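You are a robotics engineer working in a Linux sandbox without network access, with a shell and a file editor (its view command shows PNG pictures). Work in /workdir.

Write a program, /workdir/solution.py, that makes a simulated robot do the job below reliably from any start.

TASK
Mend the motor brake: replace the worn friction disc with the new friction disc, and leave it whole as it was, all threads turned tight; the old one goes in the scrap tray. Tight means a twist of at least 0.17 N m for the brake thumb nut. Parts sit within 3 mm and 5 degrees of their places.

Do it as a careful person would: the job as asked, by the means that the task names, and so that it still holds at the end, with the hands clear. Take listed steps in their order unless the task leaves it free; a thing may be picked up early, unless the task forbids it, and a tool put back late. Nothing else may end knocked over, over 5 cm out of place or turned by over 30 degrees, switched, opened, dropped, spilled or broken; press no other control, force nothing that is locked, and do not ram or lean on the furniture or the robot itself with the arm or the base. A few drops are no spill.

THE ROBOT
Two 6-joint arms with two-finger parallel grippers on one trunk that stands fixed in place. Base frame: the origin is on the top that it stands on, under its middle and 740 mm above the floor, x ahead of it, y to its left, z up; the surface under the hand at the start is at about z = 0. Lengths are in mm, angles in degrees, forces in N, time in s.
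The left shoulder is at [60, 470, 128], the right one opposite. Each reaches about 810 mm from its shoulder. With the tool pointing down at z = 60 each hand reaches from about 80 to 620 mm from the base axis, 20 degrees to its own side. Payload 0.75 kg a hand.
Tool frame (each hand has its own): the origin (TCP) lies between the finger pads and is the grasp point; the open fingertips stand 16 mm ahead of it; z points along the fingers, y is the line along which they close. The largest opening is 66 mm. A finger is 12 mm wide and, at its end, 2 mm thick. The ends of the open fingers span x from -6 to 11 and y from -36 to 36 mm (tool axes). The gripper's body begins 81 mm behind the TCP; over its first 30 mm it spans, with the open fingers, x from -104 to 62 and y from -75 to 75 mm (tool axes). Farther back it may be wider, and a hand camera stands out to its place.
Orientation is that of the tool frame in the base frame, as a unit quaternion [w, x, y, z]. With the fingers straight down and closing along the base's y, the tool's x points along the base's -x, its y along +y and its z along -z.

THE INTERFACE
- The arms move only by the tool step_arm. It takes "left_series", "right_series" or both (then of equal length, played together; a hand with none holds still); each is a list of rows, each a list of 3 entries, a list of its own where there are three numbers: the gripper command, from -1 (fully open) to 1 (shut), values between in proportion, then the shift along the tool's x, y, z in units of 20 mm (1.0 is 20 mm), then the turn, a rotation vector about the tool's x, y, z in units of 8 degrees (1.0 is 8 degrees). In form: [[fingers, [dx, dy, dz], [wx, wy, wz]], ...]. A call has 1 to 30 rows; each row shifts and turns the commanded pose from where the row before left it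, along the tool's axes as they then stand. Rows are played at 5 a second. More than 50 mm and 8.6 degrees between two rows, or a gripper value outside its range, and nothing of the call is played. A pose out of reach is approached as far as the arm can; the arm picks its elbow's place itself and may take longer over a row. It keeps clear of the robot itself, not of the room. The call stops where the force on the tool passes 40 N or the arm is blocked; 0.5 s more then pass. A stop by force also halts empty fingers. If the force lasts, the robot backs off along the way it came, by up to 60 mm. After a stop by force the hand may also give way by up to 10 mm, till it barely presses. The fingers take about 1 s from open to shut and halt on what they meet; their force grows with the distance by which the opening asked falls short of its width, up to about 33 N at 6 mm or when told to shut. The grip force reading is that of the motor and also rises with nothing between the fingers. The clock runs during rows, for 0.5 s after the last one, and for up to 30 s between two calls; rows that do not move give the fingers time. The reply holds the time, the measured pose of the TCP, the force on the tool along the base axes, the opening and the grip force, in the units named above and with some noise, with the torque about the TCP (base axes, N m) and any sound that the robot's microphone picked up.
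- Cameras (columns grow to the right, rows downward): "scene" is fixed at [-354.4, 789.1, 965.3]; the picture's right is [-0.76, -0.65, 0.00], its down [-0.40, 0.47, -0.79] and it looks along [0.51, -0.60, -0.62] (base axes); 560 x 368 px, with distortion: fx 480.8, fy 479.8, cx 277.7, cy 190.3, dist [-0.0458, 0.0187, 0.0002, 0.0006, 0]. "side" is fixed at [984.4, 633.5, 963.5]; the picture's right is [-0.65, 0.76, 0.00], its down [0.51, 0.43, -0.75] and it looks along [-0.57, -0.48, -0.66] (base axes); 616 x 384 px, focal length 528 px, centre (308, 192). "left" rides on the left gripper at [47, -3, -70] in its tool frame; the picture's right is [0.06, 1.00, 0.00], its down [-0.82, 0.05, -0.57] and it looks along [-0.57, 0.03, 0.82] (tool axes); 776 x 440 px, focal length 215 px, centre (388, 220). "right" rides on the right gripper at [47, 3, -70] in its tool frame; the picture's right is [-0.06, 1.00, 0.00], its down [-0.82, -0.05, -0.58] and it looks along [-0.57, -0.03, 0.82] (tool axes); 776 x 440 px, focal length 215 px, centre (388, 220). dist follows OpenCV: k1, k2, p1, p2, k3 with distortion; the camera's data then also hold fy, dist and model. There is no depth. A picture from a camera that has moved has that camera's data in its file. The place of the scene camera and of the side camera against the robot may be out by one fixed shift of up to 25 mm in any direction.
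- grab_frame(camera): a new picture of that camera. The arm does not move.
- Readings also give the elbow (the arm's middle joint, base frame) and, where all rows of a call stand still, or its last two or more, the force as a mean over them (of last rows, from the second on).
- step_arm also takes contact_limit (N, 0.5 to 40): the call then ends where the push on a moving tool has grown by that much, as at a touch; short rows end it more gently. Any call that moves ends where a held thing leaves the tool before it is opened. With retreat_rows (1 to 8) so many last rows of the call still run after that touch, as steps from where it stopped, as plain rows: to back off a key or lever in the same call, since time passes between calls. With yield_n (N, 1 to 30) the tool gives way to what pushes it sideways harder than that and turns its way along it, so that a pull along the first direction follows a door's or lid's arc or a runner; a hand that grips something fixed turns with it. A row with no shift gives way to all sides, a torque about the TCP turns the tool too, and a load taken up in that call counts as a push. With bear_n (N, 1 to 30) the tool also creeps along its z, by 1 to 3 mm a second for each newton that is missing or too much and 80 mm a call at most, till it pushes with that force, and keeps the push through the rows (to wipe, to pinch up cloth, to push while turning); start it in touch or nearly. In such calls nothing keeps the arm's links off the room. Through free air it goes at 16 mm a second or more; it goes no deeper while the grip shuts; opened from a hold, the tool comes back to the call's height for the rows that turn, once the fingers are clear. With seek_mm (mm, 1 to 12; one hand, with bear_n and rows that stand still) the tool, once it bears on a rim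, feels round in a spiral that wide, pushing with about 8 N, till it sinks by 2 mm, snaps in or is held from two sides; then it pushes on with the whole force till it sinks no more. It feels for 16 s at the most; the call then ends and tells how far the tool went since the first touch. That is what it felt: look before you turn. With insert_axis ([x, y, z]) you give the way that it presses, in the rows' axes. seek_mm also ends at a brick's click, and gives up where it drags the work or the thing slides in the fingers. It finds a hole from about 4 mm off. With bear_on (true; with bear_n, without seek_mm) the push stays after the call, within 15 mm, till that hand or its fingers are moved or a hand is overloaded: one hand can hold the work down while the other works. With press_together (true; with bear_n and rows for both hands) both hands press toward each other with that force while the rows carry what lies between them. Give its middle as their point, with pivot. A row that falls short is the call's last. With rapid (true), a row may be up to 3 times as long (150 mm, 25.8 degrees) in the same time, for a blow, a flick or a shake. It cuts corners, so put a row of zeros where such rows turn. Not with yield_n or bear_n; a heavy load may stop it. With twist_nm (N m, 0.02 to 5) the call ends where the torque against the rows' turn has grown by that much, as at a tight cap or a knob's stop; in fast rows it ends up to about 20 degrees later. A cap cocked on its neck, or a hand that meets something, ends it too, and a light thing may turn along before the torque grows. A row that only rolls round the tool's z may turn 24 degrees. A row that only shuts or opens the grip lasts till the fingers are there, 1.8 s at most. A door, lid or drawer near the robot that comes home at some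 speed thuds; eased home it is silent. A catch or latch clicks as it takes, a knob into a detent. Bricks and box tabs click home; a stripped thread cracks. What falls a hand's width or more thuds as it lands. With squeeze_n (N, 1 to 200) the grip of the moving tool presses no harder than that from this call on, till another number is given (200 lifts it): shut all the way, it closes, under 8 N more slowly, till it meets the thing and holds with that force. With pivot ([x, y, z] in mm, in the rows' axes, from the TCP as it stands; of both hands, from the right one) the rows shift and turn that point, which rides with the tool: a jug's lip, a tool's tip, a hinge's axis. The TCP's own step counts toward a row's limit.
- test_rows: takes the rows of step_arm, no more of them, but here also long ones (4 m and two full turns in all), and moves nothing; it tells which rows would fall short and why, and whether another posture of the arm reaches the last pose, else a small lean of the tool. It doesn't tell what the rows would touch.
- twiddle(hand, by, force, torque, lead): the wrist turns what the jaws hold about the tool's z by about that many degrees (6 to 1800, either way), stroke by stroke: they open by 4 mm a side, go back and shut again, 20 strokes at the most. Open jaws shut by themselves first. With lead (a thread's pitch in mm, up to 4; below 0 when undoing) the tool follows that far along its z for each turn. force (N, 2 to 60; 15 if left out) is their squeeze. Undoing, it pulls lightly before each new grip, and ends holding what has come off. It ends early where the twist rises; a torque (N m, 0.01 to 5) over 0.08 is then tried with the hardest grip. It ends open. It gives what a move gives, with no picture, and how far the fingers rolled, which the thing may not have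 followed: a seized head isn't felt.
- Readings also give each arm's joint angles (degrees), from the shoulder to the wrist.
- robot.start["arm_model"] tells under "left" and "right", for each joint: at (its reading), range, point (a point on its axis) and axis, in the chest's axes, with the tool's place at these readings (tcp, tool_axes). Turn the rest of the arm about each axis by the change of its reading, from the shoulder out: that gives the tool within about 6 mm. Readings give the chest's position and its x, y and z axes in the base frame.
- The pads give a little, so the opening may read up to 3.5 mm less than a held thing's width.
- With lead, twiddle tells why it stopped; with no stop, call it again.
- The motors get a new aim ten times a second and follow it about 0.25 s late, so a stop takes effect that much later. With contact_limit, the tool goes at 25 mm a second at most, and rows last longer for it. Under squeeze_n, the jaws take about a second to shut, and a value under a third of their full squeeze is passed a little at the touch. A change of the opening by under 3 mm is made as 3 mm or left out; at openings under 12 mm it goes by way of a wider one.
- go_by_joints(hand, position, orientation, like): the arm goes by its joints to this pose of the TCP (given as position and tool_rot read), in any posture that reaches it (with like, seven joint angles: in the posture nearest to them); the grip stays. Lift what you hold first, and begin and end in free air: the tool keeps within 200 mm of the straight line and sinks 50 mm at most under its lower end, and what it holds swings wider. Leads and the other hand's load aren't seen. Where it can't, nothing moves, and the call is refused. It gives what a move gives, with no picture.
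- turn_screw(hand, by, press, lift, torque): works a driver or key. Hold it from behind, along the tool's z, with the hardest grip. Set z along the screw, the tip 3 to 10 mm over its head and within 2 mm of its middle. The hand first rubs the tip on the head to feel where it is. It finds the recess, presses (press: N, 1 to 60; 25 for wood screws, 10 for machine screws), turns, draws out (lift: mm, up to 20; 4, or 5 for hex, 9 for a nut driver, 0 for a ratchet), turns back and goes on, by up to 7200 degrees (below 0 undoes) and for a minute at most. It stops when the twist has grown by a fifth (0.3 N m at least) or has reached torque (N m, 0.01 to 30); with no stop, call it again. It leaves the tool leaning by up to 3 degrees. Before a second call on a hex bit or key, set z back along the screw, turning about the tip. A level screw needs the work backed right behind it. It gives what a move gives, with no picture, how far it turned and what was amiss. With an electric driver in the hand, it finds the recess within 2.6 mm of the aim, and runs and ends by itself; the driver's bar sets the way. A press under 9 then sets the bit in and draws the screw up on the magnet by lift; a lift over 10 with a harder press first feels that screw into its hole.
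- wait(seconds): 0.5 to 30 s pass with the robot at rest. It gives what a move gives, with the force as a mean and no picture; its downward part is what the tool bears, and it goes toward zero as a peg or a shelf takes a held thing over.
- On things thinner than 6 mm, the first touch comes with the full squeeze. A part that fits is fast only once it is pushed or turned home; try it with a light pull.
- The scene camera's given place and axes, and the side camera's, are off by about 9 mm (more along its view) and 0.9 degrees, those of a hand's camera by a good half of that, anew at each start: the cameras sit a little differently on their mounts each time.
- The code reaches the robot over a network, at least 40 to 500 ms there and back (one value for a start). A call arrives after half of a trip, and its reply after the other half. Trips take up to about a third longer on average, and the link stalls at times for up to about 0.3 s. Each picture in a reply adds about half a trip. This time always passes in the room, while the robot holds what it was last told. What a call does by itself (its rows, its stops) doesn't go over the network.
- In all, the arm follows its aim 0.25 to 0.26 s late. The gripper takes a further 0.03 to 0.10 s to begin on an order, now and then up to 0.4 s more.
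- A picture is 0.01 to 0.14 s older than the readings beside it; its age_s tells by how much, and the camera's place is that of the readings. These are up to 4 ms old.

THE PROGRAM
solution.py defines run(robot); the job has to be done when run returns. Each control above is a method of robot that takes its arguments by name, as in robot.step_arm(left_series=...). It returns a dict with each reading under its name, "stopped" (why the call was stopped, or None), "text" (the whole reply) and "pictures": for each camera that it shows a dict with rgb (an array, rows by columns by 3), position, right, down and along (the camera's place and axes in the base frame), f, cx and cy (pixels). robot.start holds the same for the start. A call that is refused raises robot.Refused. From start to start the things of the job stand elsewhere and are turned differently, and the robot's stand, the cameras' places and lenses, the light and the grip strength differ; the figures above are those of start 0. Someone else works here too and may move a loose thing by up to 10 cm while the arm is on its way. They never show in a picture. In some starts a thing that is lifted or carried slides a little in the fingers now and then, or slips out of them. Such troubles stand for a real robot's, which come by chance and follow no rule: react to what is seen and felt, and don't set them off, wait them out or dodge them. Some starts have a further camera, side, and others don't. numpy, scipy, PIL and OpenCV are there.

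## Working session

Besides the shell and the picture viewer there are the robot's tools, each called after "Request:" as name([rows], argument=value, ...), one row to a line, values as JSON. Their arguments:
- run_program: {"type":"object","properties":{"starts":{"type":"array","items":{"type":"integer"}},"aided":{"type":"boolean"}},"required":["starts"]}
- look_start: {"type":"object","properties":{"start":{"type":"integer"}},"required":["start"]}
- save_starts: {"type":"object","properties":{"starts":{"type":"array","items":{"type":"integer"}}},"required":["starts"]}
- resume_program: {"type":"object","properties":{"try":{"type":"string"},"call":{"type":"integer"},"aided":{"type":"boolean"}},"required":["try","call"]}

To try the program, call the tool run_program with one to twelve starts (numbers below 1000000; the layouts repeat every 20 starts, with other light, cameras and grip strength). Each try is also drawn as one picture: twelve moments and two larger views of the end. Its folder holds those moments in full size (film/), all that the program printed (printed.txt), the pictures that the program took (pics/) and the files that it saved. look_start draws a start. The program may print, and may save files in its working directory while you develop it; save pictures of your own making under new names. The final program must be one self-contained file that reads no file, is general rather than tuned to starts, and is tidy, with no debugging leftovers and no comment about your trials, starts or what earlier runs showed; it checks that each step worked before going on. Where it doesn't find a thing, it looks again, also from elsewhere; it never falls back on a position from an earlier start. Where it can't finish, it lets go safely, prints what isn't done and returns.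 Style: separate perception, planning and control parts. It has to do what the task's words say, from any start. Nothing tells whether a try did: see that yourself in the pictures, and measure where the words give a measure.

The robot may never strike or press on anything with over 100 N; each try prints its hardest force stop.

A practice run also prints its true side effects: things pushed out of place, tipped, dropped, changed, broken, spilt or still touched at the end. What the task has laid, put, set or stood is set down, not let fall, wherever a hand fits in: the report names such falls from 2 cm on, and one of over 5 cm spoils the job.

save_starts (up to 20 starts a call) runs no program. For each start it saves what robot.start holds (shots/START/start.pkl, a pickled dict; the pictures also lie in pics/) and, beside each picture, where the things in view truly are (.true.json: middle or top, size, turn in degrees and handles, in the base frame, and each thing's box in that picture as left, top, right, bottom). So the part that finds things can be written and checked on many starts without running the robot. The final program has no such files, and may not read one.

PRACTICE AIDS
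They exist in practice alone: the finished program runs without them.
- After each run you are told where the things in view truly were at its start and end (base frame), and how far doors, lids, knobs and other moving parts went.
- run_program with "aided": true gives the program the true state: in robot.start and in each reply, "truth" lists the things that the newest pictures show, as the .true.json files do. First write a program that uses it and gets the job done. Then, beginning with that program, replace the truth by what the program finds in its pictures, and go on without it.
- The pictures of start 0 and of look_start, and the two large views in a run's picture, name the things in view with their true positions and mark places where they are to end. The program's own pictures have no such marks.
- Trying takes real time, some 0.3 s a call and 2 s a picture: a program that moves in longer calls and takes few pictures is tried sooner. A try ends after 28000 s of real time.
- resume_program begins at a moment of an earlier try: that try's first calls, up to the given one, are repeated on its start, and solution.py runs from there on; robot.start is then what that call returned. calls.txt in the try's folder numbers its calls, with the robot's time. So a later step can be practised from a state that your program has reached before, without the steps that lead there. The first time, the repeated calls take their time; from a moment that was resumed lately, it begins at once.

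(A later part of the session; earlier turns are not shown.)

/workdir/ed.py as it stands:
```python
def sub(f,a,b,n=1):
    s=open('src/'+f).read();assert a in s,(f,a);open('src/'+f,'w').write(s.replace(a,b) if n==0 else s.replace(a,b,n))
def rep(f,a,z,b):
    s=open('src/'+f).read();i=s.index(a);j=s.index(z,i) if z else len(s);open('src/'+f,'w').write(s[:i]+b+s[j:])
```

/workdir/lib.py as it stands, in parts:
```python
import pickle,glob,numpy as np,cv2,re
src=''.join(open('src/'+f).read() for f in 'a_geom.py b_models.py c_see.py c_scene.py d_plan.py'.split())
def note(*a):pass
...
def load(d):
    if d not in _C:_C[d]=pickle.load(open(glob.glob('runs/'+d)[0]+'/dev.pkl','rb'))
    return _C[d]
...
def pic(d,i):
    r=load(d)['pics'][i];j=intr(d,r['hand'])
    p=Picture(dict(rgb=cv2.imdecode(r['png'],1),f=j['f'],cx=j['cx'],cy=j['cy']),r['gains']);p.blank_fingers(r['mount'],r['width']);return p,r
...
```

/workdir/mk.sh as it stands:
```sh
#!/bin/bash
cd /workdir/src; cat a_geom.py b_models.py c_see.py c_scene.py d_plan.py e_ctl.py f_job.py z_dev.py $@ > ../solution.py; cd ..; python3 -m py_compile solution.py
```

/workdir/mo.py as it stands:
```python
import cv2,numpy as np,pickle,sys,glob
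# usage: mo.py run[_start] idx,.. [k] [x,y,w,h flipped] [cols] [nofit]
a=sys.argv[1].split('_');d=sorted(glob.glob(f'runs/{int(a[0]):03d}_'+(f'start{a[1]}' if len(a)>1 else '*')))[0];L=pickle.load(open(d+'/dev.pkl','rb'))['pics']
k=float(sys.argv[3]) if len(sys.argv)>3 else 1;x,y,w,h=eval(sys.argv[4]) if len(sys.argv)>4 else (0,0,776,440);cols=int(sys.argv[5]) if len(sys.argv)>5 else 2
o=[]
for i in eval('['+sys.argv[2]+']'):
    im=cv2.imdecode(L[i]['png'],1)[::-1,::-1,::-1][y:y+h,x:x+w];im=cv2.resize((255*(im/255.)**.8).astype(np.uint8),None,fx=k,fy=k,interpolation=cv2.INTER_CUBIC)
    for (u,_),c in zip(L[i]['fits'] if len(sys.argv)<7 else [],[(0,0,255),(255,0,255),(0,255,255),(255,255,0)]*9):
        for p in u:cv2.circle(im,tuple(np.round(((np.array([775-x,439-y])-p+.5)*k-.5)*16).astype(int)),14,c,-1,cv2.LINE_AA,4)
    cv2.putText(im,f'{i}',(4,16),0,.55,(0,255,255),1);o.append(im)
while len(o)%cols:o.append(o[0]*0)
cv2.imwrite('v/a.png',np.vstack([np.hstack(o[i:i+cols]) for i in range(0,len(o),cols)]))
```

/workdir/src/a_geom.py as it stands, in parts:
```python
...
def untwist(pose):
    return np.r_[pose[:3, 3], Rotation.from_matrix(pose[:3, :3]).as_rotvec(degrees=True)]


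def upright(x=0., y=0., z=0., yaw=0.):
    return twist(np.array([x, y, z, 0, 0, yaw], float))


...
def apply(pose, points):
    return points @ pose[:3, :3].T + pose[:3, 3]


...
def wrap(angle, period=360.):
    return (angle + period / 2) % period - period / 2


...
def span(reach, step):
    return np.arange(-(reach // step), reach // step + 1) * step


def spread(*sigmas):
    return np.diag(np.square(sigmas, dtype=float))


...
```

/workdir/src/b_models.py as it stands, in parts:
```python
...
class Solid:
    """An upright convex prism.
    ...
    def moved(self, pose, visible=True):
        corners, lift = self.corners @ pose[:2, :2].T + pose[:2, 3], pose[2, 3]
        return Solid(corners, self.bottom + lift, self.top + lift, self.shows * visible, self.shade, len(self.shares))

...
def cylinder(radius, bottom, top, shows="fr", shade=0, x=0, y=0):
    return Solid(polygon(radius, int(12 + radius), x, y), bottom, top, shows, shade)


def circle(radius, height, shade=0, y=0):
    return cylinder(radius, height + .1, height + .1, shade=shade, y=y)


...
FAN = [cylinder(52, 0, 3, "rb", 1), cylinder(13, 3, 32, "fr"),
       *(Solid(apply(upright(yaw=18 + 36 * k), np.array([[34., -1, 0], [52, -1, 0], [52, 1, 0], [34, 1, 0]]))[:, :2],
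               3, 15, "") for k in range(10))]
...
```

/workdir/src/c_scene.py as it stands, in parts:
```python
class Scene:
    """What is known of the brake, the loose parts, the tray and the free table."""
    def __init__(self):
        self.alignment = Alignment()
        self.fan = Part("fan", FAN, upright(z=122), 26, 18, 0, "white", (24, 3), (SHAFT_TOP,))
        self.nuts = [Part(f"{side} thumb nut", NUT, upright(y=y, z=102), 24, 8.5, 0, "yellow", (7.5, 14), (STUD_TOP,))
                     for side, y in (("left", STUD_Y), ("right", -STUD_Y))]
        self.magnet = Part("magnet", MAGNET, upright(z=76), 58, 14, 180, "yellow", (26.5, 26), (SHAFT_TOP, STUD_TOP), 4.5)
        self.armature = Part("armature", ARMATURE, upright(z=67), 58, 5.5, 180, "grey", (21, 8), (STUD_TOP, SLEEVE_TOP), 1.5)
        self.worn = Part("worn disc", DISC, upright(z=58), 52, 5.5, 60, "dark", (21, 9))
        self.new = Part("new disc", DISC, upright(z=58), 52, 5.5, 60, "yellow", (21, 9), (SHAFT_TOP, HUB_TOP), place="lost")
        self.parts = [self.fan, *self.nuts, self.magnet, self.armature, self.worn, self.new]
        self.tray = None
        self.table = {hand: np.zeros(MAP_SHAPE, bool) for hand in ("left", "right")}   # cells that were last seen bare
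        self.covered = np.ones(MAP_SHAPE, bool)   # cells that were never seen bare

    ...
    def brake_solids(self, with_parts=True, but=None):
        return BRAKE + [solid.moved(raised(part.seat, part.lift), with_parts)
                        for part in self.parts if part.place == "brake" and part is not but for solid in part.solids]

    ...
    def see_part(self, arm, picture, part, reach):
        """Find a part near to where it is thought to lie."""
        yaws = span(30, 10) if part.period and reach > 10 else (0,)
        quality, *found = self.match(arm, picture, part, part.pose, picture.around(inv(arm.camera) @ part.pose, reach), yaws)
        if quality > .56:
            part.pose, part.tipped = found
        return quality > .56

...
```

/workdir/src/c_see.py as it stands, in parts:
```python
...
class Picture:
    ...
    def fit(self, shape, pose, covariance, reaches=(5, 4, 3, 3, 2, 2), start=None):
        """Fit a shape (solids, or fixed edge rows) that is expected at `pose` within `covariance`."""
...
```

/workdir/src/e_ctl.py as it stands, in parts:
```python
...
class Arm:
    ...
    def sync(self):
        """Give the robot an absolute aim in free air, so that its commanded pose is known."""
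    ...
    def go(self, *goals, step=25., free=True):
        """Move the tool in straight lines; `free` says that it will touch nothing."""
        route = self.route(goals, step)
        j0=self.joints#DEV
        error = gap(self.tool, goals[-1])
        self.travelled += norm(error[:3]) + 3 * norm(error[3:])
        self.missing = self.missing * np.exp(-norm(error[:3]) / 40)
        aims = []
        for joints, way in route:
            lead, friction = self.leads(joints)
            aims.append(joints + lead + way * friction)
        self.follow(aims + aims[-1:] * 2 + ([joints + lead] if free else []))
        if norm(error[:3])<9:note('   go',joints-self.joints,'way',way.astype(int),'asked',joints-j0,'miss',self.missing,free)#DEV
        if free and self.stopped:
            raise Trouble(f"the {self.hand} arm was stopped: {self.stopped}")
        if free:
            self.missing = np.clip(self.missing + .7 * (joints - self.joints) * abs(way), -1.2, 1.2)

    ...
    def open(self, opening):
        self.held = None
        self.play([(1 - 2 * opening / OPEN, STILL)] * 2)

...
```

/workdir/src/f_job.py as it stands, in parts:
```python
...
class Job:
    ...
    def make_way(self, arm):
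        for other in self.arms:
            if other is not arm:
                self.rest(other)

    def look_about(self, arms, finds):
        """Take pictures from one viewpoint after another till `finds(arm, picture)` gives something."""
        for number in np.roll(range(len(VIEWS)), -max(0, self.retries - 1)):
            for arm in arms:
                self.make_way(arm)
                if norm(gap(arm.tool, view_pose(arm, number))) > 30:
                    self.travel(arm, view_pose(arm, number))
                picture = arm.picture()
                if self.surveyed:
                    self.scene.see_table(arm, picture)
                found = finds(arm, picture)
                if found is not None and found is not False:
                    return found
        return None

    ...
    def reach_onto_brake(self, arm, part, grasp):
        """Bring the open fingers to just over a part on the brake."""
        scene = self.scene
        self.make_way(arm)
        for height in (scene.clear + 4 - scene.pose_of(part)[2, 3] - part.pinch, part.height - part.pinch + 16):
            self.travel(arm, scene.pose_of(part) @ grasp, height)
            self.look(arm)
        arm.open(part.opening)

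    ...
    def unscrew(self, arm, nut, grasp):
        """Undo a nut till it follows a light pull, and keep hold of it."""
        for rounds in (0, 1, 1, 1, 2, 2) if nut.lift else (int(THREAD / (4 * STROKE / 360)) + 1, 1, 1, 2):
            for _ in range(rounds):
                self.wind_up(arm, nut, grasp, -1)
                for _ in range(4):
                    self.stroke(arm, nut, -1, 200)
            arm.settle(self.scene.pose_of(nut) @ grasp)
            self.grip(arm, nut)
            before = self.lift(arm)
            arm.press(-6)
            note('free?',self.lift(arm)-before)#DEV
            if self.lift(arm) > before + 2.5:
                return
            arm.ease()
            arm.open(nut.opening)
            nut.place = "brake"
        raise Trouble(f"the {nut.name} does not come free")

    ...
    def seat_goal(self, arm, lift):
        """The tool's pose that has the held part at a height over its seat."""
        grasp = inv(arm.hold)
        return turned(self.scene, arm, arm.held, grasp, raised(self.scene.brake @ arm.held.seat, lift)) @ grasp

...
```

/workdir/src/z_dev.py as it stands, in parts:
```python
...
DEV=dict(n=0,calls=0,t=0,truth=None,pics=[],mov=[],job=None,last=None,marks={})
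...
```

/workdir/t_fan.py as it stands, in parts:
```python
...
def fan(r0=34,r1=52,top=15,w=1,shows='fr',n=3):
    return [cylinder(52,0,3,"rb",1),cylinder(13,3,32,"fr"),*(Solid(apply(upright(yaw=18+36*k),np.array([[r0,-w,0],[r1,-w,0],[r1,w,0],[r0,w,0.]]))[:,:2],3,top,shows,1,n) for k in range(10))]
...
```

```bash
cd /workdir && cat > t_fan3.py <<'EOF'
from t_fan import *
C=[(pic(d,i)[0],k,pose) for d,i,k,pose in pickle.load(open('v/fans.pkl','rb'))]
def test(tag,S):
    out={'table':[],'held':[]}
    for p,k,pose in C:
        f=p.fit(S,pose,spread(2,2,3,1.5,1.5,3) if k=='held' else spread(6,6,4,.6,.6,8),(9,7,5,4,3,2,2))
        e=untwist(inv(pose)@f.pose);v=pose[:3,3]/norm(pose[:3,3]);out[k].append([norm(e[:2]),e[2],abs(wrap(e[5],36)),f.quality])
    print(tag.ljust(26),*[f'| {k} {np.mean(v,0)} min q {np.min(v,0)[3]:.2f}' for k,v in out.items()],flush=True)
if sys.argv[1]=='a':
    for top in(14,14.5,15):
        for r1 in(50.5,51,51.5):test(f'{top} {r1}',fan(35,r1,top,1,'fr',1))
else:
    for r0 in(33,34,36):test(f'r0 {r0}',fan(r0,51,14.5,1,'fr',1))
    for w in(.8,1.2):test(f'w {w}',fan(35,51,14.5,w,'fr',1))
    for h in([cylinder(13,3,31,'r'),circle(11.7,32)],[cylinder(13,3,30.5,''),circle(11.7,32)],[cylinder(13,3,31,'r')]):
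        S=fan(35,51,14.5,1,'fr',1);test('hub',[S[0],*h,*S[2:]])
EOF
python3 t_fan3.py a > v/l1.txt & python3 t_fan3.py b; wait; cat v/l1.txt
```

```text
r0 33                      | table [0.03 0.17 0.51 0.87] min q 0.81 | held [0.06 0.19 0.49 0.76] min q 0.63
r0 34                      | table [0.03 0.17 0.51 0.88] min q 0.79 | held [0.06 0.19 0.49 0.76] min q 0.62
r0 36                      | table [0.03 0.2  0.5  0.86] min q 0.78 | held [0.07 0.2  0.5  0.76] min q 0.57
w 0.8                      | table [0.03 0.14 0.5  0.87] min q 0.76 | held [0.05 0.16 0.48 0.73] min q 0.54
w 1.2                      | table [0.03 0.14 0.51 0.87] min q 0.80 | held [0.06 0.13 0.5  0.74] min q 0.59
hub                        | table [0.04 0.31 0.5  0.83] min q 0.75 | held [0.09 0.33 0.49 0.8 ] min q 0.69
hub                        | table [0.05 0.37 0.5  0.85] min q 0.76 | held [0.1  0.39 0.49 0.81] min q 0.70
hub                        | table [0.03 0.25 0.5  0.88] min q 0.81 | held [0.08 0.29 0.49 0.86] min q 0.75
14 50.5                    | table [0.03 0.24 0.51 0.8 ] min q 0.69 | held [0.06 0.22 0.49 0.64] min q 0.47
14 51                      | table [0.03 0.25 0.51 0.87] min q 0.77 | held [0.06 0.24 0.48 0.71] min q 0.57
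14 51.5                    | table [0.06 0.1  0.51 0.87] min q 0.77 | held [0.08 0.15 0.51 0.69] min q 0.53
14.5 50.5                  | table [0.03 0.2  0.5  0.82] min q 0.72 | held [0.06 0.22 0.49 0.69] min q 0.54
14.5 51                    | table [0.03 0.17 0.5  0.87] min q 0.79 | held [0.07 0.19 0.48 0.76] min q 0.62
14.5 51.5                  | table [0.05 0.01 0.51 0.87] min q 0.78 | held [0.07 0.1  0.49 0.72] min q 0.56
15 50.5                    | table [0.04 0.14 0.5  0.84] min q 0.77 | held [0.06 0.13 0.49 0.72] min q 0.58
15 51                      | table [0.03 0.05 0.5  0.87] min q 0.80 | held [0.06 0.05 0.48 0.78] min q 0.62
15 51.5                    | table [ 0.03 -0.06  0.5   0.86] min q 0.78 | held [0.06 0.03 0.49 0.72] min q 0.56
```

```bash
cd /workdir && python3 - <<'EOF'
from ed import *
sub('e_ctl.py',"        if norm(error[:3])<9:note('   go',joints-self.joints,'way',way.astype(int),'asked',joints-j0,'miss',self.missing,free)#DEV\n","")
sub('e_ctl.py',"        j0=self.joints#DEV\n","")
rep('b_models.py','FAN = [','NUT = [','''FAN = [cylinder(52, 0, 3, "rb", 1), cylinder(13, 3, 31, "r"),
       *(Solid([(34, -1), (51, -1), (51, 1), (34, 1)], 3, 15, shade=1).moved(upright(yaw=18 + 36 * k)) for k in range(10))]
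''')
sub('c_scene.py','26, 18, 0, "white"','26, 18, 36, "white"')
sub('c_scene.py',"yaws = span(30, 10) if part.period and reach > 10 else (0,)","yaws = span(min(part.period / 2, 30), 6) if reach > 10 else (0,)")
sub('f_job.py','''        scene = self.scene
        self.make_way(arm)
        for height in (scene.clear + 4''','''        scene = self.scene
        self.make_way(arm)
        arm.sync()
        for height in (scene.clear + 4''')
sub('f_job.py','''        self.make_way(arm)
        for height, reach in''','''        self.make_way(arm)
        arm.sync()
        for height, reach in''')
sub('f_job.py','''        for _ in range(4):
            arm.go(self.seat_goal(arm, edge + 9), step=6, free=False)
''','''        for retry in range(4):
            arm.go(self.seat_goal(arm, edge + 9), step=6, free=False)
            if retry:
                arm.sync()
''')
EOF
./mk.sh; cat t_find.py | head -40; python3 - <<'EOF'
from lib import *
import sys
class A:pass
oldfan=[cylinder(52,0,3,"rb",1),cylinder(13,3,32,"fr"),*(Solid(apply(upright(yaw=18+36*k),np.array([[34.,-1,0],[52,-1,0],[52,1,0],[34,1,0]]))[:,:2],3,15,"") for k in range(10))]
res=[]
for d in [x[5:] for x in sorted(glob.glob('runs/019_*'))]:
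    L=load(d)['pics'];row=[]
    for i in range(8):
        r=L[i]
        if not r['fits'] or len(r['fits'][0][0])<150 or r.get('held'):continue
        p,_=pic(d,i);pose=r['fits'][0][1];q=[]
        for F in(oldfan,FAN):
            s=Scene();s.fan.solids=F;f=p.fit(s.brake_solids(),pose,spread(5,5,5,1,1,1));q+=[f.quality,norm(untwist(inv(pose)@f.pose)[:3])]
        res.append(q)
res=np.array(res);print(len(res),res.mean(0),res.min(0),res.max(0))
EOF
```

```text
import pickle,time,sys,glob,json
exec(''.join(open(f'src/{f}.py').read() for f in('a_geom','b_models','c_see')))
np.set_printoptions(precision=2,suppress=True,linewidth=200)
def camT(p): return frame(p['position'],Rotation.from_matrix(np.array([p['right'],p['down'],p['along']]).T).as_matrix())
def toolT(r,h): q=r[h+'_tool_rot'];return frame(r[h+'_position'],Rotation.from_quat([*q[1:],q[0]]).as_matrix())
o=[]
for s in range(20):
    S=pickle.load(open(f'shots/{s}/start.pkl','rb'))
    for h in(['left'] if s%2 and s!=7 or s==18 else ['right']):
        p=S['pictures'][h];N=inv(toolT(S,h))@camT(p);P=Picture(p);m,q=find_mount(P,N);P.blank_fingers(m,66)
        im=np.zeros((440,776,3),np.uint8)
        for c,col in(('grey',(128,128,128)),('dark',(50,50,50)),('white',(255,255,255)),('table',(200,80,0)),('green',(0,200,0)),('red',(0,0,255)),('yellow',(0,220,255))): im[P.coloured(c)]=col
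        im[P.blind>0]=(60,0,60);o.append(cv2.resize(im[::-1,::-1],None,fx=.5,fy=.5,interpolation=cv2.INTER_AREA))
        t=P.image[P.coloured('table')&(P.blind==0)];print(s,h,np.median(t,0),np.percentile(t[:,2]/t[:,0],[5,50,95]),np.percentile(t[:,1]/t[:,0],[5,50,95]))
cv2.imwrite('v/a.png',np.vstack([np.hstack(o[i:i+4]) for i in range(0,20,4)]))
57 [0.89 0.03 0.88 0.24] [0.72 0.   0.72 0.02] [0.97 0.12 0.93 1.15]
```

Request:
run_program(starts=[111,117,120,121,125,130,132,137,147,122,126,139], aided=true)

```text
start 111: the program ran to its end; ended at 1339 s after 694 calls; force stops 0; side effects: none; picture: runs/022_start111/film.png
truly, at the start (base frame, mm): new friction disc middle [296.0, 194.0, 17.0], turned -84.0 degrees; brake armature middle [295.0, 0.0, 71.0], turned -90.0 degrees; brake magnet middle [295.0, 0.0, 89.0], turned -90.0 degrees; brake thumb nut middle [295.0, 41.0, 109.0], turned -90.0 degrees; brake thumb nut middle [295.0, -41.0, 109.0], turned -90.0 degrees; white brake fan middle [295.0, 0.0, 138.0], turned -90.0 degrees; scrap top [295.0, -250.0, 5.0], turned -90.0 degrees; scrap tray middle [295.0, -250.0, 18.0], turned -90.0 degrees; brake leaflet middle [530.0, 95.0, 133.0], turned -101.0 degrees
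truly, at the end (base frame, mm): new friction disc middle [295.0, 0.0, 63.0], turned -150.0 degrees; brake armature middle [295.0, 0.0, 71.0], turned -90.0 degrees; brake magnet middle [295.0, 0.0, 89.0], turned -90.0 degrees; brake thumb nut middle [295.0, 41.0, 109.0], turned 168.0 degrees; brake thumb nut middle [295.0, -41.0, 109.0], turned -125.0 degrees; white brake fan middle [295.0, 0.0, 138.0], turned -90.0 degrees; worn friction disc middle [293.0, -244.0, 10.0], turned -137.0 degrees; scrap top [296.0, -250.0, 5.0], turned -90.0 degrees; scrap tray middle [296.0, -250.0, 18.0], turned -90.0 degrees; brake leaflet middle [530.0, 95.0, 133.0], turned -101.0 degrees

start 117: the program ran to its end; ended at 1523 s after 710 calls; force stops 0; side effects: none; picture: runs/022_start117/film.png
truly, at the start (base frame, mm): new friction disc middle [254.0, 256.0, 17.0], turned -76.0 degrees; brake armature middle [245.0, 50.0, 71.0], turned -90.0 degrees; brake magnet middle [245.0, 50.0, 89.0], turned -90.0 degrees; brake thumb nut middle [245.0, 91.0, 109.0], turned -90.0 degrees; brake thumb nut middle [245.0, 9.0, 109.0], turned -90.0 degrees; white brake fan middle [245.0, 50.0, 138.0], turned -90.0 degrees; worn friction disc middle [245.0, 50.0, 63.0], turned -90.0 degrees; scrap top [245.0, -200.0, 5.0], turned -90.0 degrees; brake leaflet middle [501.0, 87.0, 133.0], turned -80.0 degrees; scrap tray middle [245.0, -200.0, 18.0], turned -90.0 degrees
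truly, at the end (base frame, mm): new friction disc middle [245.0, 50.0, 63.0], turned -90.0 degrees; brake armature middle [245.0, 50.0, 71.0], turned -90.0 degrees; brake magnet middle [246.0, 50.0, 89.0], turned -90.0 degrees; brake thumb nut middle [245.0, 91.0, 109.0], turned -138.0 degrees; brake thumb nut middle [245.0, 9.0, 109.0], turned 172.0 degrees; white brake fan middle [245.0, 50.0, 138.0], turned -90.0 degrees; worn friction disc middle [252.0, -202.0, 10.0], turned -126.0 degrees; scrap top [246.0, -198.0, 5.0], turned -90.0 degrees; scrap tray middle [246.0, -198.0, 18.0], turned -90.0 degrees; brake leaflet middle [501.0, 87.0, 133.0], turned -80.0 degrees
Trouble: the magnet is not where it was.

start 120: the program ran to its end; ended at 1705 s after 766 calls; force stops 0; side effects: none; picture: runs/022_start120/film.png
truly, at the start (base frame, mm): new friction disc middle [295.0, 200.0, 17.0], turned -76.0 degrees; brake armature middle [295.0, 0.0, 71.0], turned -90.0 degrees; brake magnet middle [295.0, 0.0, 89.0], turned -90.0 degrees; brake thumb nut middle [295.0, 41.0, 109.0], turned -90.0 degrees; brake thumb nut middle [295.0, -41.0, 109.0], turned -90.0 degrees; white brake fan middle [295.0, 0.0, 138.0], turned -90.0 degrees; worn friction disc middle [295.0, 0.0, 63.0], turned -90.0 degrees; scrap top [295.0, -250.0, 5.0], turned -90.0 degrees; scrap tray middle [295.0, -250.0, 18.0], turned -90.0 degrees; brake leaflet middle [513.0, 271.0, 133.0], turned -85.0 degrees
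truly, at the end (base frame, mm): new friction disc middle [295.0, 0.0, 63.0], turned -90.0 degrees; brake armature middle [295.0, -1.0, 71.0], turned -90.0 degrees; brake magnet middle [295.0, -1.0, 89.0], turned -90.0 degrees; brake thumb nut middle [295.0, 41.0, 109.0], turned -140.0 degrees; brake thumb nut middle [295.0, -41.0, 109.0], turned -161.0 degrees; white brake fan middle [491.0, -469.0, 16.0], turned -180.0 degrees; worn friction disc middle [301.0, -252.0, 10.0], turned -132.0 degrees; scrap top [295.0, -250.0, 5.0], turned -90.0 degrees; scrap tray middle [295.0, -250.0, 18.0], turned -90.0 degrees; brake leaflet middle [513.0, 271.0, 133.0], turned -85.0 degrees
Trouble: the brake was not recognised.
Trouble: the brake was not recognised.
Trouble: the brake was not recognised.
Trouble: the brake was not recognised.
Trouble: the brake was not recognised.
Trouble: the brake was not recognised.
Trouble: the brake was not recognised.
Trouble: the brake was not recognised.
Trouble: the brake was not recognised.
Trouble: the brake was not recognised.
Trouble: the brake was not recognised.
Trouble: the brake was not recognised.
Not done: fit the fan.

start 121: the program ran to its end; ended at 1731 s after 821 calls; force stops 0; side effects: none; picture: runs/022_start121/film.png
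truly, at the start (base frame, mm): new friction disc middle [300.0, 201.0, 17.0], turned -71.0 degrees; brake armature middle [295.0, 0.0, 71.0], turned -90.0 degrees; brake magnet middle [295.0, 0.0, 89.0], turned -90.0 degrees; brake thumb nut middle [295.0, 41.0, 109.0], turned -90.0 degrees; brake thumb nut middle [295.0, -41.0, 109.0], turned -90.0 degrees; white brake fan middle [295.0, 0.0, 138.0], turned -90.0 degrees; worn friction disc middle [295.0, 0.0, 63.0], turned -90.0 degrees; scrap top [295.0, -250.0, 5.0], turned -90.0 degrees; scrap tray middle [295.0, -250.0, 18.0], turned -90.0 degrees; brake leaflet middle [519.0, 102.0, 133.0], turned -95.0 degrees
truly, at the end (base frame, mm): new friction disc middle [295.0, 0.0, 63.0], turned -92.0 degrees; brake armature middle [295.0, -1.0, 71.0], turned -90.0 degrees; brake magnet middle [295.0, 0.0, 89.0], turned -90.0 degrees; brake thumb nut middle [295.0, 41.0, 109.0], turned 173.0 degrees; brake thumb nut middle [295.0, -41.0, 109.0], turned -145.0 degrees; white brake fan middle [384.0, -448.0, 16.0], turned 178.0 degrees; worn friction disc middle [301.0, -253.0, 10.0], turned -138.0 degrees; scrap top [295.0, -250.0, 5.0], turned -90.0 degrees; scrap tray middle [295.0, -250.0, 18.0], turned -90.0 degrees; brake leaflet middle [519.0, 102.0, 133.0], turned -95.0 degrees
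Trouble: the armature has left the fingers.
Trouble: the brake was not recognised.
Trouble: the brake was not recognised.
Trouble: the brake was not recognised.
Trouble: the brake was not recognised.
Trouble: the brake was not recognised.
Trouble: the brake was not recognised.
Trouble: the brake was not recognised.
Trouble: the brake was not recognised.
Trouble: the brake was not recognised.
Trouble: the brake was not recognised.
Trouble: the brake was not recognised.
Trouble: the brake was not recognised.
Not done: fit the fan.

start 125: the program ran to its end; ended at 1428 s after 662 calls; force stops 0; side effects: none; picture: runs/022_start125/film.png
truly, at the start (base frame, mm): new friction disc middle [242.0, 249.0, 17.0], turned -75.0 degrees; brake armature middle [245.0, 50.0, 71.0], turned -90.0 degrees; brake magnet middle [245.0, 50.0, 89.0], turned -90.0 degrees; brake thumb nut middle [245.0, 91.0, 109.0], turned -90.0 degrees; brake thumb nut middle [245.0, 9.0, 109.0], turned -90.0 degrees; white brake fan middle [245.0, 50.0, 138.0], turned -90.0 degrees; scrap top [245.0, -200.0, 5.0], turned -90.0 degrees; scrap tray middle [245.0, -200.0, 18.0], turned -90.0 degrees; brake leaflet middle [540.0, 161.0, 133.0], turned -110.0 degrees
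truly, at the end (base frame, mm): new friction disc middle [245.0, 50.0, 63.0], turned -90.0 degrees; brake armature middle [245.0, 50.0, 71.0], turned -90.0 degrees; brake magnet middle [244.0, 50.0, 89.0], turned -90.0 degrees; brake thumb nut middle [245.0, 9.0, 109.0], turned -126.0 degrees; white brake fan middle [245.0, 50.0, 138.0], turned -90.0 degrees; worn friction disc middle [243.0, -192.0, 10.0], turned -122.0 degrees; scrap top [245.0, -199.0, 5.0], turned -90.0 degrees; scrap tray middle [245.0, -199.0, 18.0], turned -90.0 degrees; brake leaflet middle [540.0, 161.0, 133.0], turned -110.0 degrees

start 130: the program ran to its end; ended at 1333 s after 672 calls; force stops 0; side effects: none; picture: runs/022_start130/film.png
truly, at the start (base frame, mm): new friction disc middle [292.0, 145.0, 17.0], turned -78.0 degrees; brake armature middle [295.0, -50.0, 71.0], turned -90.0 degrees; brake magnet middle [295.0, -50.0, 89.0], turned -90.0 degrees; brake thumb nut middle [295.0, -9.0, 109.0], turned -90.0 degrees; brake thumb nut middle [295.0, -91.0, 109.0], turned -90.0 degrees; white brake fan middle [295.0, -50.0, 138.0], turned -90.0 degrees; worn friction disc middle [295.0, -50.0, 63.0], turned -90.0 degrees; scrap top [295.0, -300.0, 5.0], turned -90.0 degrees; scrap tray middle [295.0, -300.0, 18.0], turned -90.0 degrees; brake leaflet middle [493.0, 121.0, 133.0], turned -89.0 degrees
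truly, at the end (base frame, mm): new friction disc middle [295.0, -50.0, 63.0], turned -90.0 degrees; brake armature middle [295.0, -51.0, 71.0], turned -90.0 degrees; brake magnet middle [295.0, -51.0, 89.0], turned -90.0 degrees; brake thumb nut middle [295.0, -9.0, 109.0], turned -128.0 degrees; brake thumb nut middle [295.0, -91.0, 109.0], turned -178.0 degrees; white brake fan middle [295.0, -50.0, 138.0], turned -90.0 degrees; worn friction disc middle [293.0, -295.0, 10.0], turned -142.0 degrees; scrap top [295.0, -300.0, 5.0], turned -90.0 degrees; scrap tray middle [295.0, -300.0, 18.0], turned -90.0 degrees; brake leaflet middle [493.0, 121.0, 133.0], turned -89.0 degrees

start 132: the program ran to its end; ended at 1424 s after 687 calls; force stops 0; side effects: none; picture: runs/022_start132/film.png
truly, at the start (base frame, mm): new friction disc middle [241.0, 245.0, 17.0], turned -71.0 degrees; brake armature middle [245.0, 50.0, 71.0], turned -90.0 degrees; brake magnet middle [245.0, 50.0, 89.0], turned -90.0 degrees; brake thumb nut middle [245.0, 91.0, 109.0], turned -90.0 degrees; brake thumb nut middle [245.0, 9.0, 109.0], turned -90.0 degrees; white brake fan middle [245.0, 50.0, 138.0], turned -90.0 degrees; worn friction disc middle [245.0, 50.0, 63.0], turned -90.0 degrees; scrap top [245.0, -200.0, 5.0], turned -90.0 degrees; scrap tray middle [245.0, -200.0, 18.0], turned -90.0 degrees; brake leaflet middle [432.0, 350.0, 133.0], turned -85.0 degrees
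truly, at the end (base frame, mm): new friction disc middle [245.0, 50.0, 63.0], turned -90.0 degrees; brake armature middle [245.0, 50.0, 71.0], turned -90.0 degrees; brake magnet middle [245.0, 49.0, 89.0], turned -90.0 degrees; brake thumb nut middle [245.0, 91.0, 109.0], turned -147.0 degrees; brake thumb nut middle [245.0, 9.0, 109.0], turned 174.0 degrees; white brake fan middle [245.0, 50.0, 138.0], turned -90.0 degrees; worn friction disc middle [250.0, -202.0, 10.0], turned -124.0 degrees; scrap top [245.0, -200.0, 5.0], turned -90.0 degrees; brake leaflet middle [432.0, 350.0, 133.0], turned -85.0 degrees; scrap tray middle [245.0, -200.0, 18.0], turned -90.0 degrees

start 137: the program ran to its end; ended at 1255 s after 665 calls; force stops 0; side effects: none; picture: runs/022_start137/film.png
truly, at the start (base frame, mm): new friction disc middle [254.0, 256.0, 17.0], turned -76.0 degrees; brake armature middle [245.0, 50.0, 71.0], turned -90.0 degrees; brake magnet middle [245.0, 50.0, 89.0], turned -90.0 degrees; brake thumb nut middle [245.0, 91.0, 109.0], turned -90.0 degrees; brake thumb nut middle [245.0, 9.0, 109.0], turned -90.0 degrees; white brake fan middle [245.0, 50.0, 138.0], turned -90.0 degrees; worn friction disc middle [245.0, 50.0, 63.0], turned -90.0 degrees; scrap top [245.0, -200.0, 5.0], turned -90.0 degrees; scrap tray middle [245.0, -200.0, 18.0], turned -90.0 degrees; brake leaflet middle [501.0, 87.0, 133.0], turned -80.0 degrees
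truly, at the end (base frame, mm): new friction disc middle [245.0, 50.0, 63.0], turned -90.0 degrees; brake armature middle [245.0, 50.0, 71.0], turned -90.0 degrees; brake magnet middle [245.0, 49.0, 89.0], turned -90.0 degrees; brake thumb nut middle [245.0, 91.0, 109.0], turned -137.0 degrees; brake thumb nut middle [245.0, 9.0, 109.0], turned -124.0 degrees; white brake fan middle [245.0, 50.0, 138.0], turned -90.0 degrees; worn friction disc middle [244.0, -193.0, 10.0], turned -124.0 degrees; scrap top [245.0, -200.0, 5.0], turned -90.0 degrees; scrap tray middle [245.0, -200.0, 18.0], turned -90.0 degrees; brake leaflet middle [501.0, 87.0, 133.0], turned -80.0 degrees

start 147: the program ran to its end; ended at 1413 s after 699 calls; force stops 0; side effects: none; picture: runs/022_start147/film.png
truly, at the start (base frame, mm): new friction disc middle [202.0, 303.0, 17.0], turned -76.0 degrees; brake armature middle [195.0, 100.0, 71.0], turned -90.0 degrees; brake magnet middle [195.0, 100.0, 89.0], turned -90.0 degrees; brake thumb nut middle [195.0, 141.0, 109.0], turned -90.0 degrees; brake thumb nut middle [195.0, 59.0, 109.0], turned -90.0 degrees; white brake fan middle [195.0, 100.0, 138.0], turned -90.0 degrees; worn friction disc middle [195.0, 100.0, 63.0], turned -90.0 degrees; scrap top [195.0, -150.0, 5.0], turned -90.0 degrees; brake leaflet middle [428.0, 245.0, 133.0], turned -106.0 degrees; hex nut middle [515.0, -503.0, 11.0], turned -80.0 degrees; slot nut middle [515.0, -378.0, 15.0], turned -80.0 degrees; slot nut middle [535.0, -424.0, 15.0], turned -53.0 degrees; hex nut middle [535.0, -549.0, 11.0], turned -53.0 degrees; parts bin middle [565.0, -525.0, 40.0], turned -90.0 degrees; parts bin middle [565.0, -400.0, 40.0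], turned -90.0 degrees; hex nut middle [575.0, -513.0, 11.0], turned -68.0 degrees
truly, at the end (base frame, mm): new friction disc middle [195.0, 100.0, 63.0], turned -150.0 degrees; brake armature middle [195.0, 99.0, 71.0], turned -90.0 degrees; brake magnet middle [195.0, 99.0, 89.0], turned -90.0 degrees; brake thumb nut middle [195.0, 141.0, 109.0], turned 169.0 degrees; brake thumb nut middle [195.0, 59.0, 109.0], turned -140.0 degrees; white brake fan middle [195.0, 100.0, 138.0], turned -90.0 degrees; worn friction disc middle [202.0, -152.0, 10.0], turned -113.0 degrees; scrap top [195.0, -149.0, 5.0], turned -90.0 degrees; brake leaflet middle [428.0, 245.0, 133.0], turned -106.0 degrees; scrap tray middle [195.0, -149.0, 18.0], turned -90.0 degrees; slot nut middle [515.0, -378.0, 15.0], turned -80.0 degrees; slot nut middle [535.0, -424.0, 15.0], turned -53.0 degrees; parts bin middle [565.0, -400.0, 40.0], turned -90.0 degrees

start 122: the program ran to its end; ended at 1284 s after 688 calls; force stops 0; side effects: none; picture: runs/022_start122/film.png
truly, at the start (base frame, mm): new friction disc middle [245.0, 200.0, 17.0], turned -76.0 degrees; brake armature middle [245.0, 0.0, 71.0], turned -90.0 degrees; brake magnet middle [245.0, 0.0, 89.0], turned -90.0 degrees; brake thumb nut middle [245.0, 41.0, 109.0], turned -90.0 degrees; brake thumb nut middle [245.0, -41.0, 109.0], turned -90.0 degrees; white brake fan middle [245.0, 0.0, 138.0], turned -90.0 degrees; worn friction disc middle [245.0, 0.0, 63.0], turned -90.0 degrees; scrap top [245.0, -250.0, 5.0], turned -90.0 degrees; scrap tray middle [245.0, -250.0, 18.0], turned -90.0 degrees; brake leaflet middle [503.0, 243.0, 133.0], turned -105.0 degrees
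truly, at the end (base frame, mm): new friction disc middle [245.0, 0.0, 63.0], turned -90.0 degrees; brake armature middle [245.0, 0.0, 71.0], turned -90.0 degrees; brake magnet middle [245.0, 0.0, 89.0], turned -90.0 degrees; brake thumb nut middle [245.0, 41.0, 109.0], turned -139.0 degrees; brake thumb nut middle [245.0, -41.0, 109.0], turned -106.0 degrees; white brake fan middle [245.0, 0.0, 138.0], turned -90.0 degrees; worn friction disc middle [254.0, -252.0, 10.0], turned -132.0 degrees; scrap top [245.0, -250.0, 5.0], turned -90.0 degrees; scrap tray middle [245.0, -250.0, 18.0], turned -90.0 degrees; brake leaflet middle [503.0, 243.0, 133.0], turned -105.0 degrees

start 126: the program ran to its end; ended at 1957 s after 971 calls; force stops 0; side effects: none; picture: runs/022_start126/film.png
truly, at the start (base frame, mm): new friction disc middle [301.0, 147.0, 17.0], turned -75.0 degrees; brake armature middle [295.0, -50.0, 71.0], turned -90.0 degrees; brake magnet middle [295.0, -50.0, 89.0], turned -90.0 degrees; brake thumb nut middle [295.0, -9.0, 109.0], turned -90.0 degrees; brake thumb nut middle [295.0, -91.0, 109.0], turned -90.0 degrees; white brake fan middle [295.0, -50.0, 138.0], turned -90.0 degrees; worn friction disc middle [295.0, -50.0, 63.0], turned -90.0 degrees; scrap top [295.0, -300.0, 5.0], turned -90.0 degrees; scrap tray middle [295.0, -300.0, 18.0], turned -90.0 degrees; brake leaflet middle [507.0, 184.0, 133.0], turned -96.0 degrees
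truly, at the end (base frame, mm): new friction disc middle [295.0, -50.0, 63.0], turned -90.0 degrees; brake armature middle [295.0, -50.0, 71.0], turned -90.0 degrees; brake magnet middle [295.0, -50.0, 89.0], turned -89.0 degrees; brake thumb nut middle [295.0, -9.0, 109.0], turned -133.0 degrees; brake thumb nut middle [295.0, -91.0, 109.0], turned -109.0 degrees; white brake fan middle [295.0, -50.0, 138.0], turned -90.0 degrees; worn friction disc middle [294.0, -294.0, 10.0], turned -143.0 degrees; scrap top [295.0, -300.0, 5.0], turned -90.0 degrees; scrap tray middle [295.0, -300.0, 18.0], turned -90.0 degrees; brake leaflet middle [507.0, 184.0, 133.0], turned -96.0 degrees
Trouble: the armature has left the fingers.
Trouble: the magnet does not go on.
Trouble: the magnet does not reach its seat.
Trouble: the magnet does not go on.
Trouble: the magnet does not go on.
Trouble: the magnet does not reach its seat.

start 139: the program ran to its end; ended at 1414 s after 673 calls; force stops 0; side effects: none; picture: runs/022_start139/film.png
truly, at the start (base frame, mm): new friction disc middle [195.0, 200.0, 17.0], turned -76.0 degrees; brake armature middle [195.0, 0.0, 71.0], turned -90.0 degrees; brake magnet middle [195.0, 0.0, 89.0], turned -90.0 degrees; brake thumb nut middle [195.0, 41.0, 109.0], turned -90.0 degrees; brake thumb nut middle [195.0, -41.0, 109.0], turned -90.0 degrees; white brake fan middle [195.0, 0.0, 138.0], turned -90.0 degrees; worn friction disc middle [195.0, 0.0, 63.0], turned -90.0 degrees; scrap top [195.0, -250.0, 5.0], turned -90.0 degrees; brake leaflet middle [516.0, 127.0, 133.0], turned -102.0 degrees; scrap tray middle [195.0, -250.0, 18.0], turned -90.0 degrees
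truly, at the end (base frame, mm): new friction disc middle [195.0, 0.0, 63.0], turned -89.0 degrees; brake armature middle [195.0, 0.0, 71.0], turned -89.0 degrees; brake magnet middle [195.0, 0.0, 89.0], turned -90.0 degrees; brake thumb nut middle [195.0, 41.0, 109.0], turned 168.0 degrees; brake thumb nut middle [195.0, -41.0, 109.0], turned -112.0 degrees; white brake fan middle [195.0, 0.0, 138.0], turned -90.0 degrees; worn friction disc middle [200.0, -252.0, 10.0], turned -123.0 degrees; scrap top [195.0, -250.0, 5.0], turned -90.0 degrees; scrap tray middle [195.0, -250.0, 18.0], turned -90.0 degrees; brake leaflet middle [516.0, 127.0, 133.0], turned -102.0 degrees; slot nut middle [515.0, -478.0, 15.0], turned -80.0 degrees
```

```bash
cd /workdir && for s in 120 121; do grep -n "MARK refit left" runs/022_start$s/notes.txt; awk '/MARK refit left/{f=1} f' runs/022_start$s/notes.txt | grep -v "  match" | sed 's/  */ /g' | cut -c1-170 | head -30; done
```

```text
536:633|1492 MARK refit left thumb nut cpu 20
633|1492 MARK refit left thumb nut cpu 20
637|1504 pic 69 right [ 452.28 -155.45 107.85]
637|1504 match fan 0.91 0 [ 452.96 -153.69 2.64 0. 0. -51. ]
639|1507 pic 70 right [ 453.3 -154.5 62.61]
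639|1507 match fan 0.91 0 [ 453.41 -154.14 2.47 0. 0. -51.09]
641|1512 settle [-0.43 1.21 -0.15 0.1 -0.04 -0.09]
642|1514 settle [ 0.59 -0.38 0.03 0.02 0.01 -0.02]
644|1517 grip fan 25.00
647|1525 pic 71 right [300.08 -1.84 188.77]
647|1525 held fan 0.75 [-0.3 -0.16 -0.58 0.16 -0.44 0.06]
647|1525 look right 0.23 [ 0. 0. 0. -0. 0. -0.] off [-0.67 -0.91 0.25 2. -1.06 2.29] [298.82 -1.76 -0.03]
649|1528 pic 72 right [300.43 -1.64 197.54]
649|1528 held fan 0.82 [-0.01 0.01 -0.05 0.08 -0.1 -0.03]
649|1528 look right 0.31 [ 0. 0. 0. -0. -0. 0.] off [-0.67 -0.91 0.25 2. -1.06 2.29] [298.82 -1.76 -0.03]
649|1528 TROUBLE the brake was not recognised
649|1528 MARK trouble cpu 21
656|1537 pic 73 right [299.3 -1.46 186.63]
656|1537 held fan 0.78 [ 0.01 -0.04 0.04 -0.1 0.1 0.09]
656|1537 look right 0.14 [ 0. 0. 0. -0. -0. -0.] off [-0.67 -0.91 0.25 2. -1.06 2.29] [298.82 -1.76 -0.03]
658|1540 pic 74 right [299.74 -1.62 195.19]
658|1540 held fan 0.76 [-0. 0.04 0. 0.04 -0.04 -0.07]
658|1540 look right 0.38 [ 0. 0. 0. -0. -0. -0.] off [-0.67 -0.91 0.25 2. -1.06 2.29] [298.82 -1.76 -0.03]
658|1540 TROUBLE the brake was not recognised
658|1540 MARK trouble cpu 22
665|1549 pic 75 right [299.05 -0.9 187.36]
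665|1549 held fan 0.76 [ 0. -0.02 -0. -0.08 0.04 0.03]
665|1549 look right 0.20 [ 0. 0. 0. -0. -0. -0.] off [-0.67 -0.91 0.25 2. -1.06 2.29] [298.82 -1.76 -0.03]
667|1552 pic 76 right [299.68 -1.34 196.79]
667|1552 held fan 0.73 [-0.06 0.02 -0.24 0.19 -0.52 -0.05]
667|1552 look right 0.23 [ 0. 0. 0. 0. -0. -0.] off [-0.67 -0.91 0.25 2. -1.06 2.29] [298.82 -1.76 -0.03]
611:681|1515 MARK refit left thumb nut cpu 28
681|1515 MARK refit left thumb nut cpu 28
685|1526 pic 75 right [ 270.74 -415.88 104.72]
685|1526 match fan 0.85 0 [ 268.41 -416.71 -1.75 0. 0. -75.43]
687|1529 pic 76 right [ 269.54 -416.74 57.45]
687|1529 match fan 0.90 0 [ 268.6 -416.23 -1.51 0. 0. -75.4 ]
689|1534 settle [ 0.34 -1.56 0.64 -0.01 -0.14 -0.28]
690|1535 settle [ 0.28 -1.16 0.14 0.1 -0.27 -0.31]
691|1537 settle [ 0.2 0.27 0.08 0. -0.47 0.23]
693|1540 grip fan 25.00
697|1553 pic 77 right [297.36 -1.32 188.01]
697|1553 held fan 0.76 [ 0.11 -0.16 0.4 0.45 -0.59 3.64]
697|1553 look right 0.33 [ 0. 0. 0. -0. 0. -0.] off [-1.06 -0.82 0.7 1.19 1.32 5.91] [295.5 -4.41 -0.35]
699|1556 pic 78 right [297.57 -1.18 199.84]
699|1556 held fan 0.78 [-0. -0. -0. 0.04 0.05 0.03]
699|1556 look right 0.17 [ 0. 0. 0. -0. -0. 0.] off [-1.06 -0.82 0.7 1.19 1.32 5.91] [295.5 -4.41 -0.35]
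699|1556 TROUBLE the brake was not recognised
699|1556 MARK trouble cpu 29
706|1564 pic 79 right [295.7 -2.79 187.64]
706|1564 held fan 0.75 [-0.01 -0.02 -0.08 0.07 -0.19 0.05]
706|1564 look right 0.17 [ 0. 0. 0. -0. -0. -0.] off [-1.06 -0.82 0.7 1.19 1.32 5.91] [295.5 -4.41 -0.35]
708|1567 pic 80 right [296.51 -2.62 205.7 ]
708|1567 held fan 0.81 [ 0.01 0.03 0.08 -0.03 0.18 -0.02]
708|1567 look right 0.12 [ 0. 0. 0. 0. -0. -0.] off [-1.06 -0.82 0.7 1.19 1.32 5.91] [295.5 -4.41 -0.35]
708|1567 TROUBLE the brake was not recognised
708|1567 MARK trouble cpu 30
715|1575 pic 81 right [296.6 -3.02 188.85]
715|1575 held fan 0.76 [-0. -0.01 -0.05 0.02 -0.13 0.06]
715|1575 look right 0.12 [ 0. 0. 0. 0. -0. 0.] off [-1.06 -0.82 0.7 1.19 1.32 5.91] [295.5 -4.41 -0.35]
717|1578 pic 82 right [296.77 -3.09 195.78]
717|1578 held fan 0.79 [ 0.01 0.03 0.09 -0.09 0.1 -0.02]
```

```bash
cd /workdir && python3 mo.py 22_120 71,72,8,7 1.5 150,130,500,310 2; cp v/a.png v/b.png; grep -h -A1 "held fan" runs/022_*/notes.txt | grep look | awk '{printf "%s%s ", substr($3,1,1), $4}' | cut -c1-1500; echo;  grep -h -A1 "held fan" runs/019_*/notes.txt | grep look | awk '{printf "%s%s ", substr($3,1,1), $4}'
```

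```text
l0.92 l1.00 l0.98 l0.95 l0.95 l0.93 r0.87 r0.23 r0.31 r0.14 r0.38 r0.20 r0.23 r0.14 r0.14 r0.27 r0.18 r0.07 r0.27 r0.21 r0.33 r0.16 r0.07 r0.24 r0.29 r0.27 r0.13 r0.21 r0.23 r0.21 r0.23 r0.95 r0.33 r0.17 r0.17 r0.12 r0.12 r0.14 r0.24 r0.22 r0.12 r0.16 r0.25 r0.12 r0.12 r0.11 r0.12 r0.22 r0.22 r0.21 r0.17 r0.15 r0.21 r0.12 r0.16 r0.11 r0.93 r0.89 r0.91 l1.00 l0.98 l0.95 r0.93 r0.92 r0.88 r1.00 r0.93 r0.96 l0.96 l0.93 l0.90 l0.97 l0.95 l0.94 r0.91 r1.00 r0.95 l0.98 l0.97 l0.95 

r0.88 r0.91 r0.89 l0.96 l0.97 l0.98 r0.95 r0.98 r0.98 l0.93 l0.92 l0.95 l0.90 r0.85 r0.85 r0.84 r0.99 r1.00 r1.00 l0.90 l0.96 l0.93 l0.96 l0.99 l0.95 l0.90 l0.92 l0.93 l0.94 l0.99 l0.95 l0.94 l0.91 l0.90 
```

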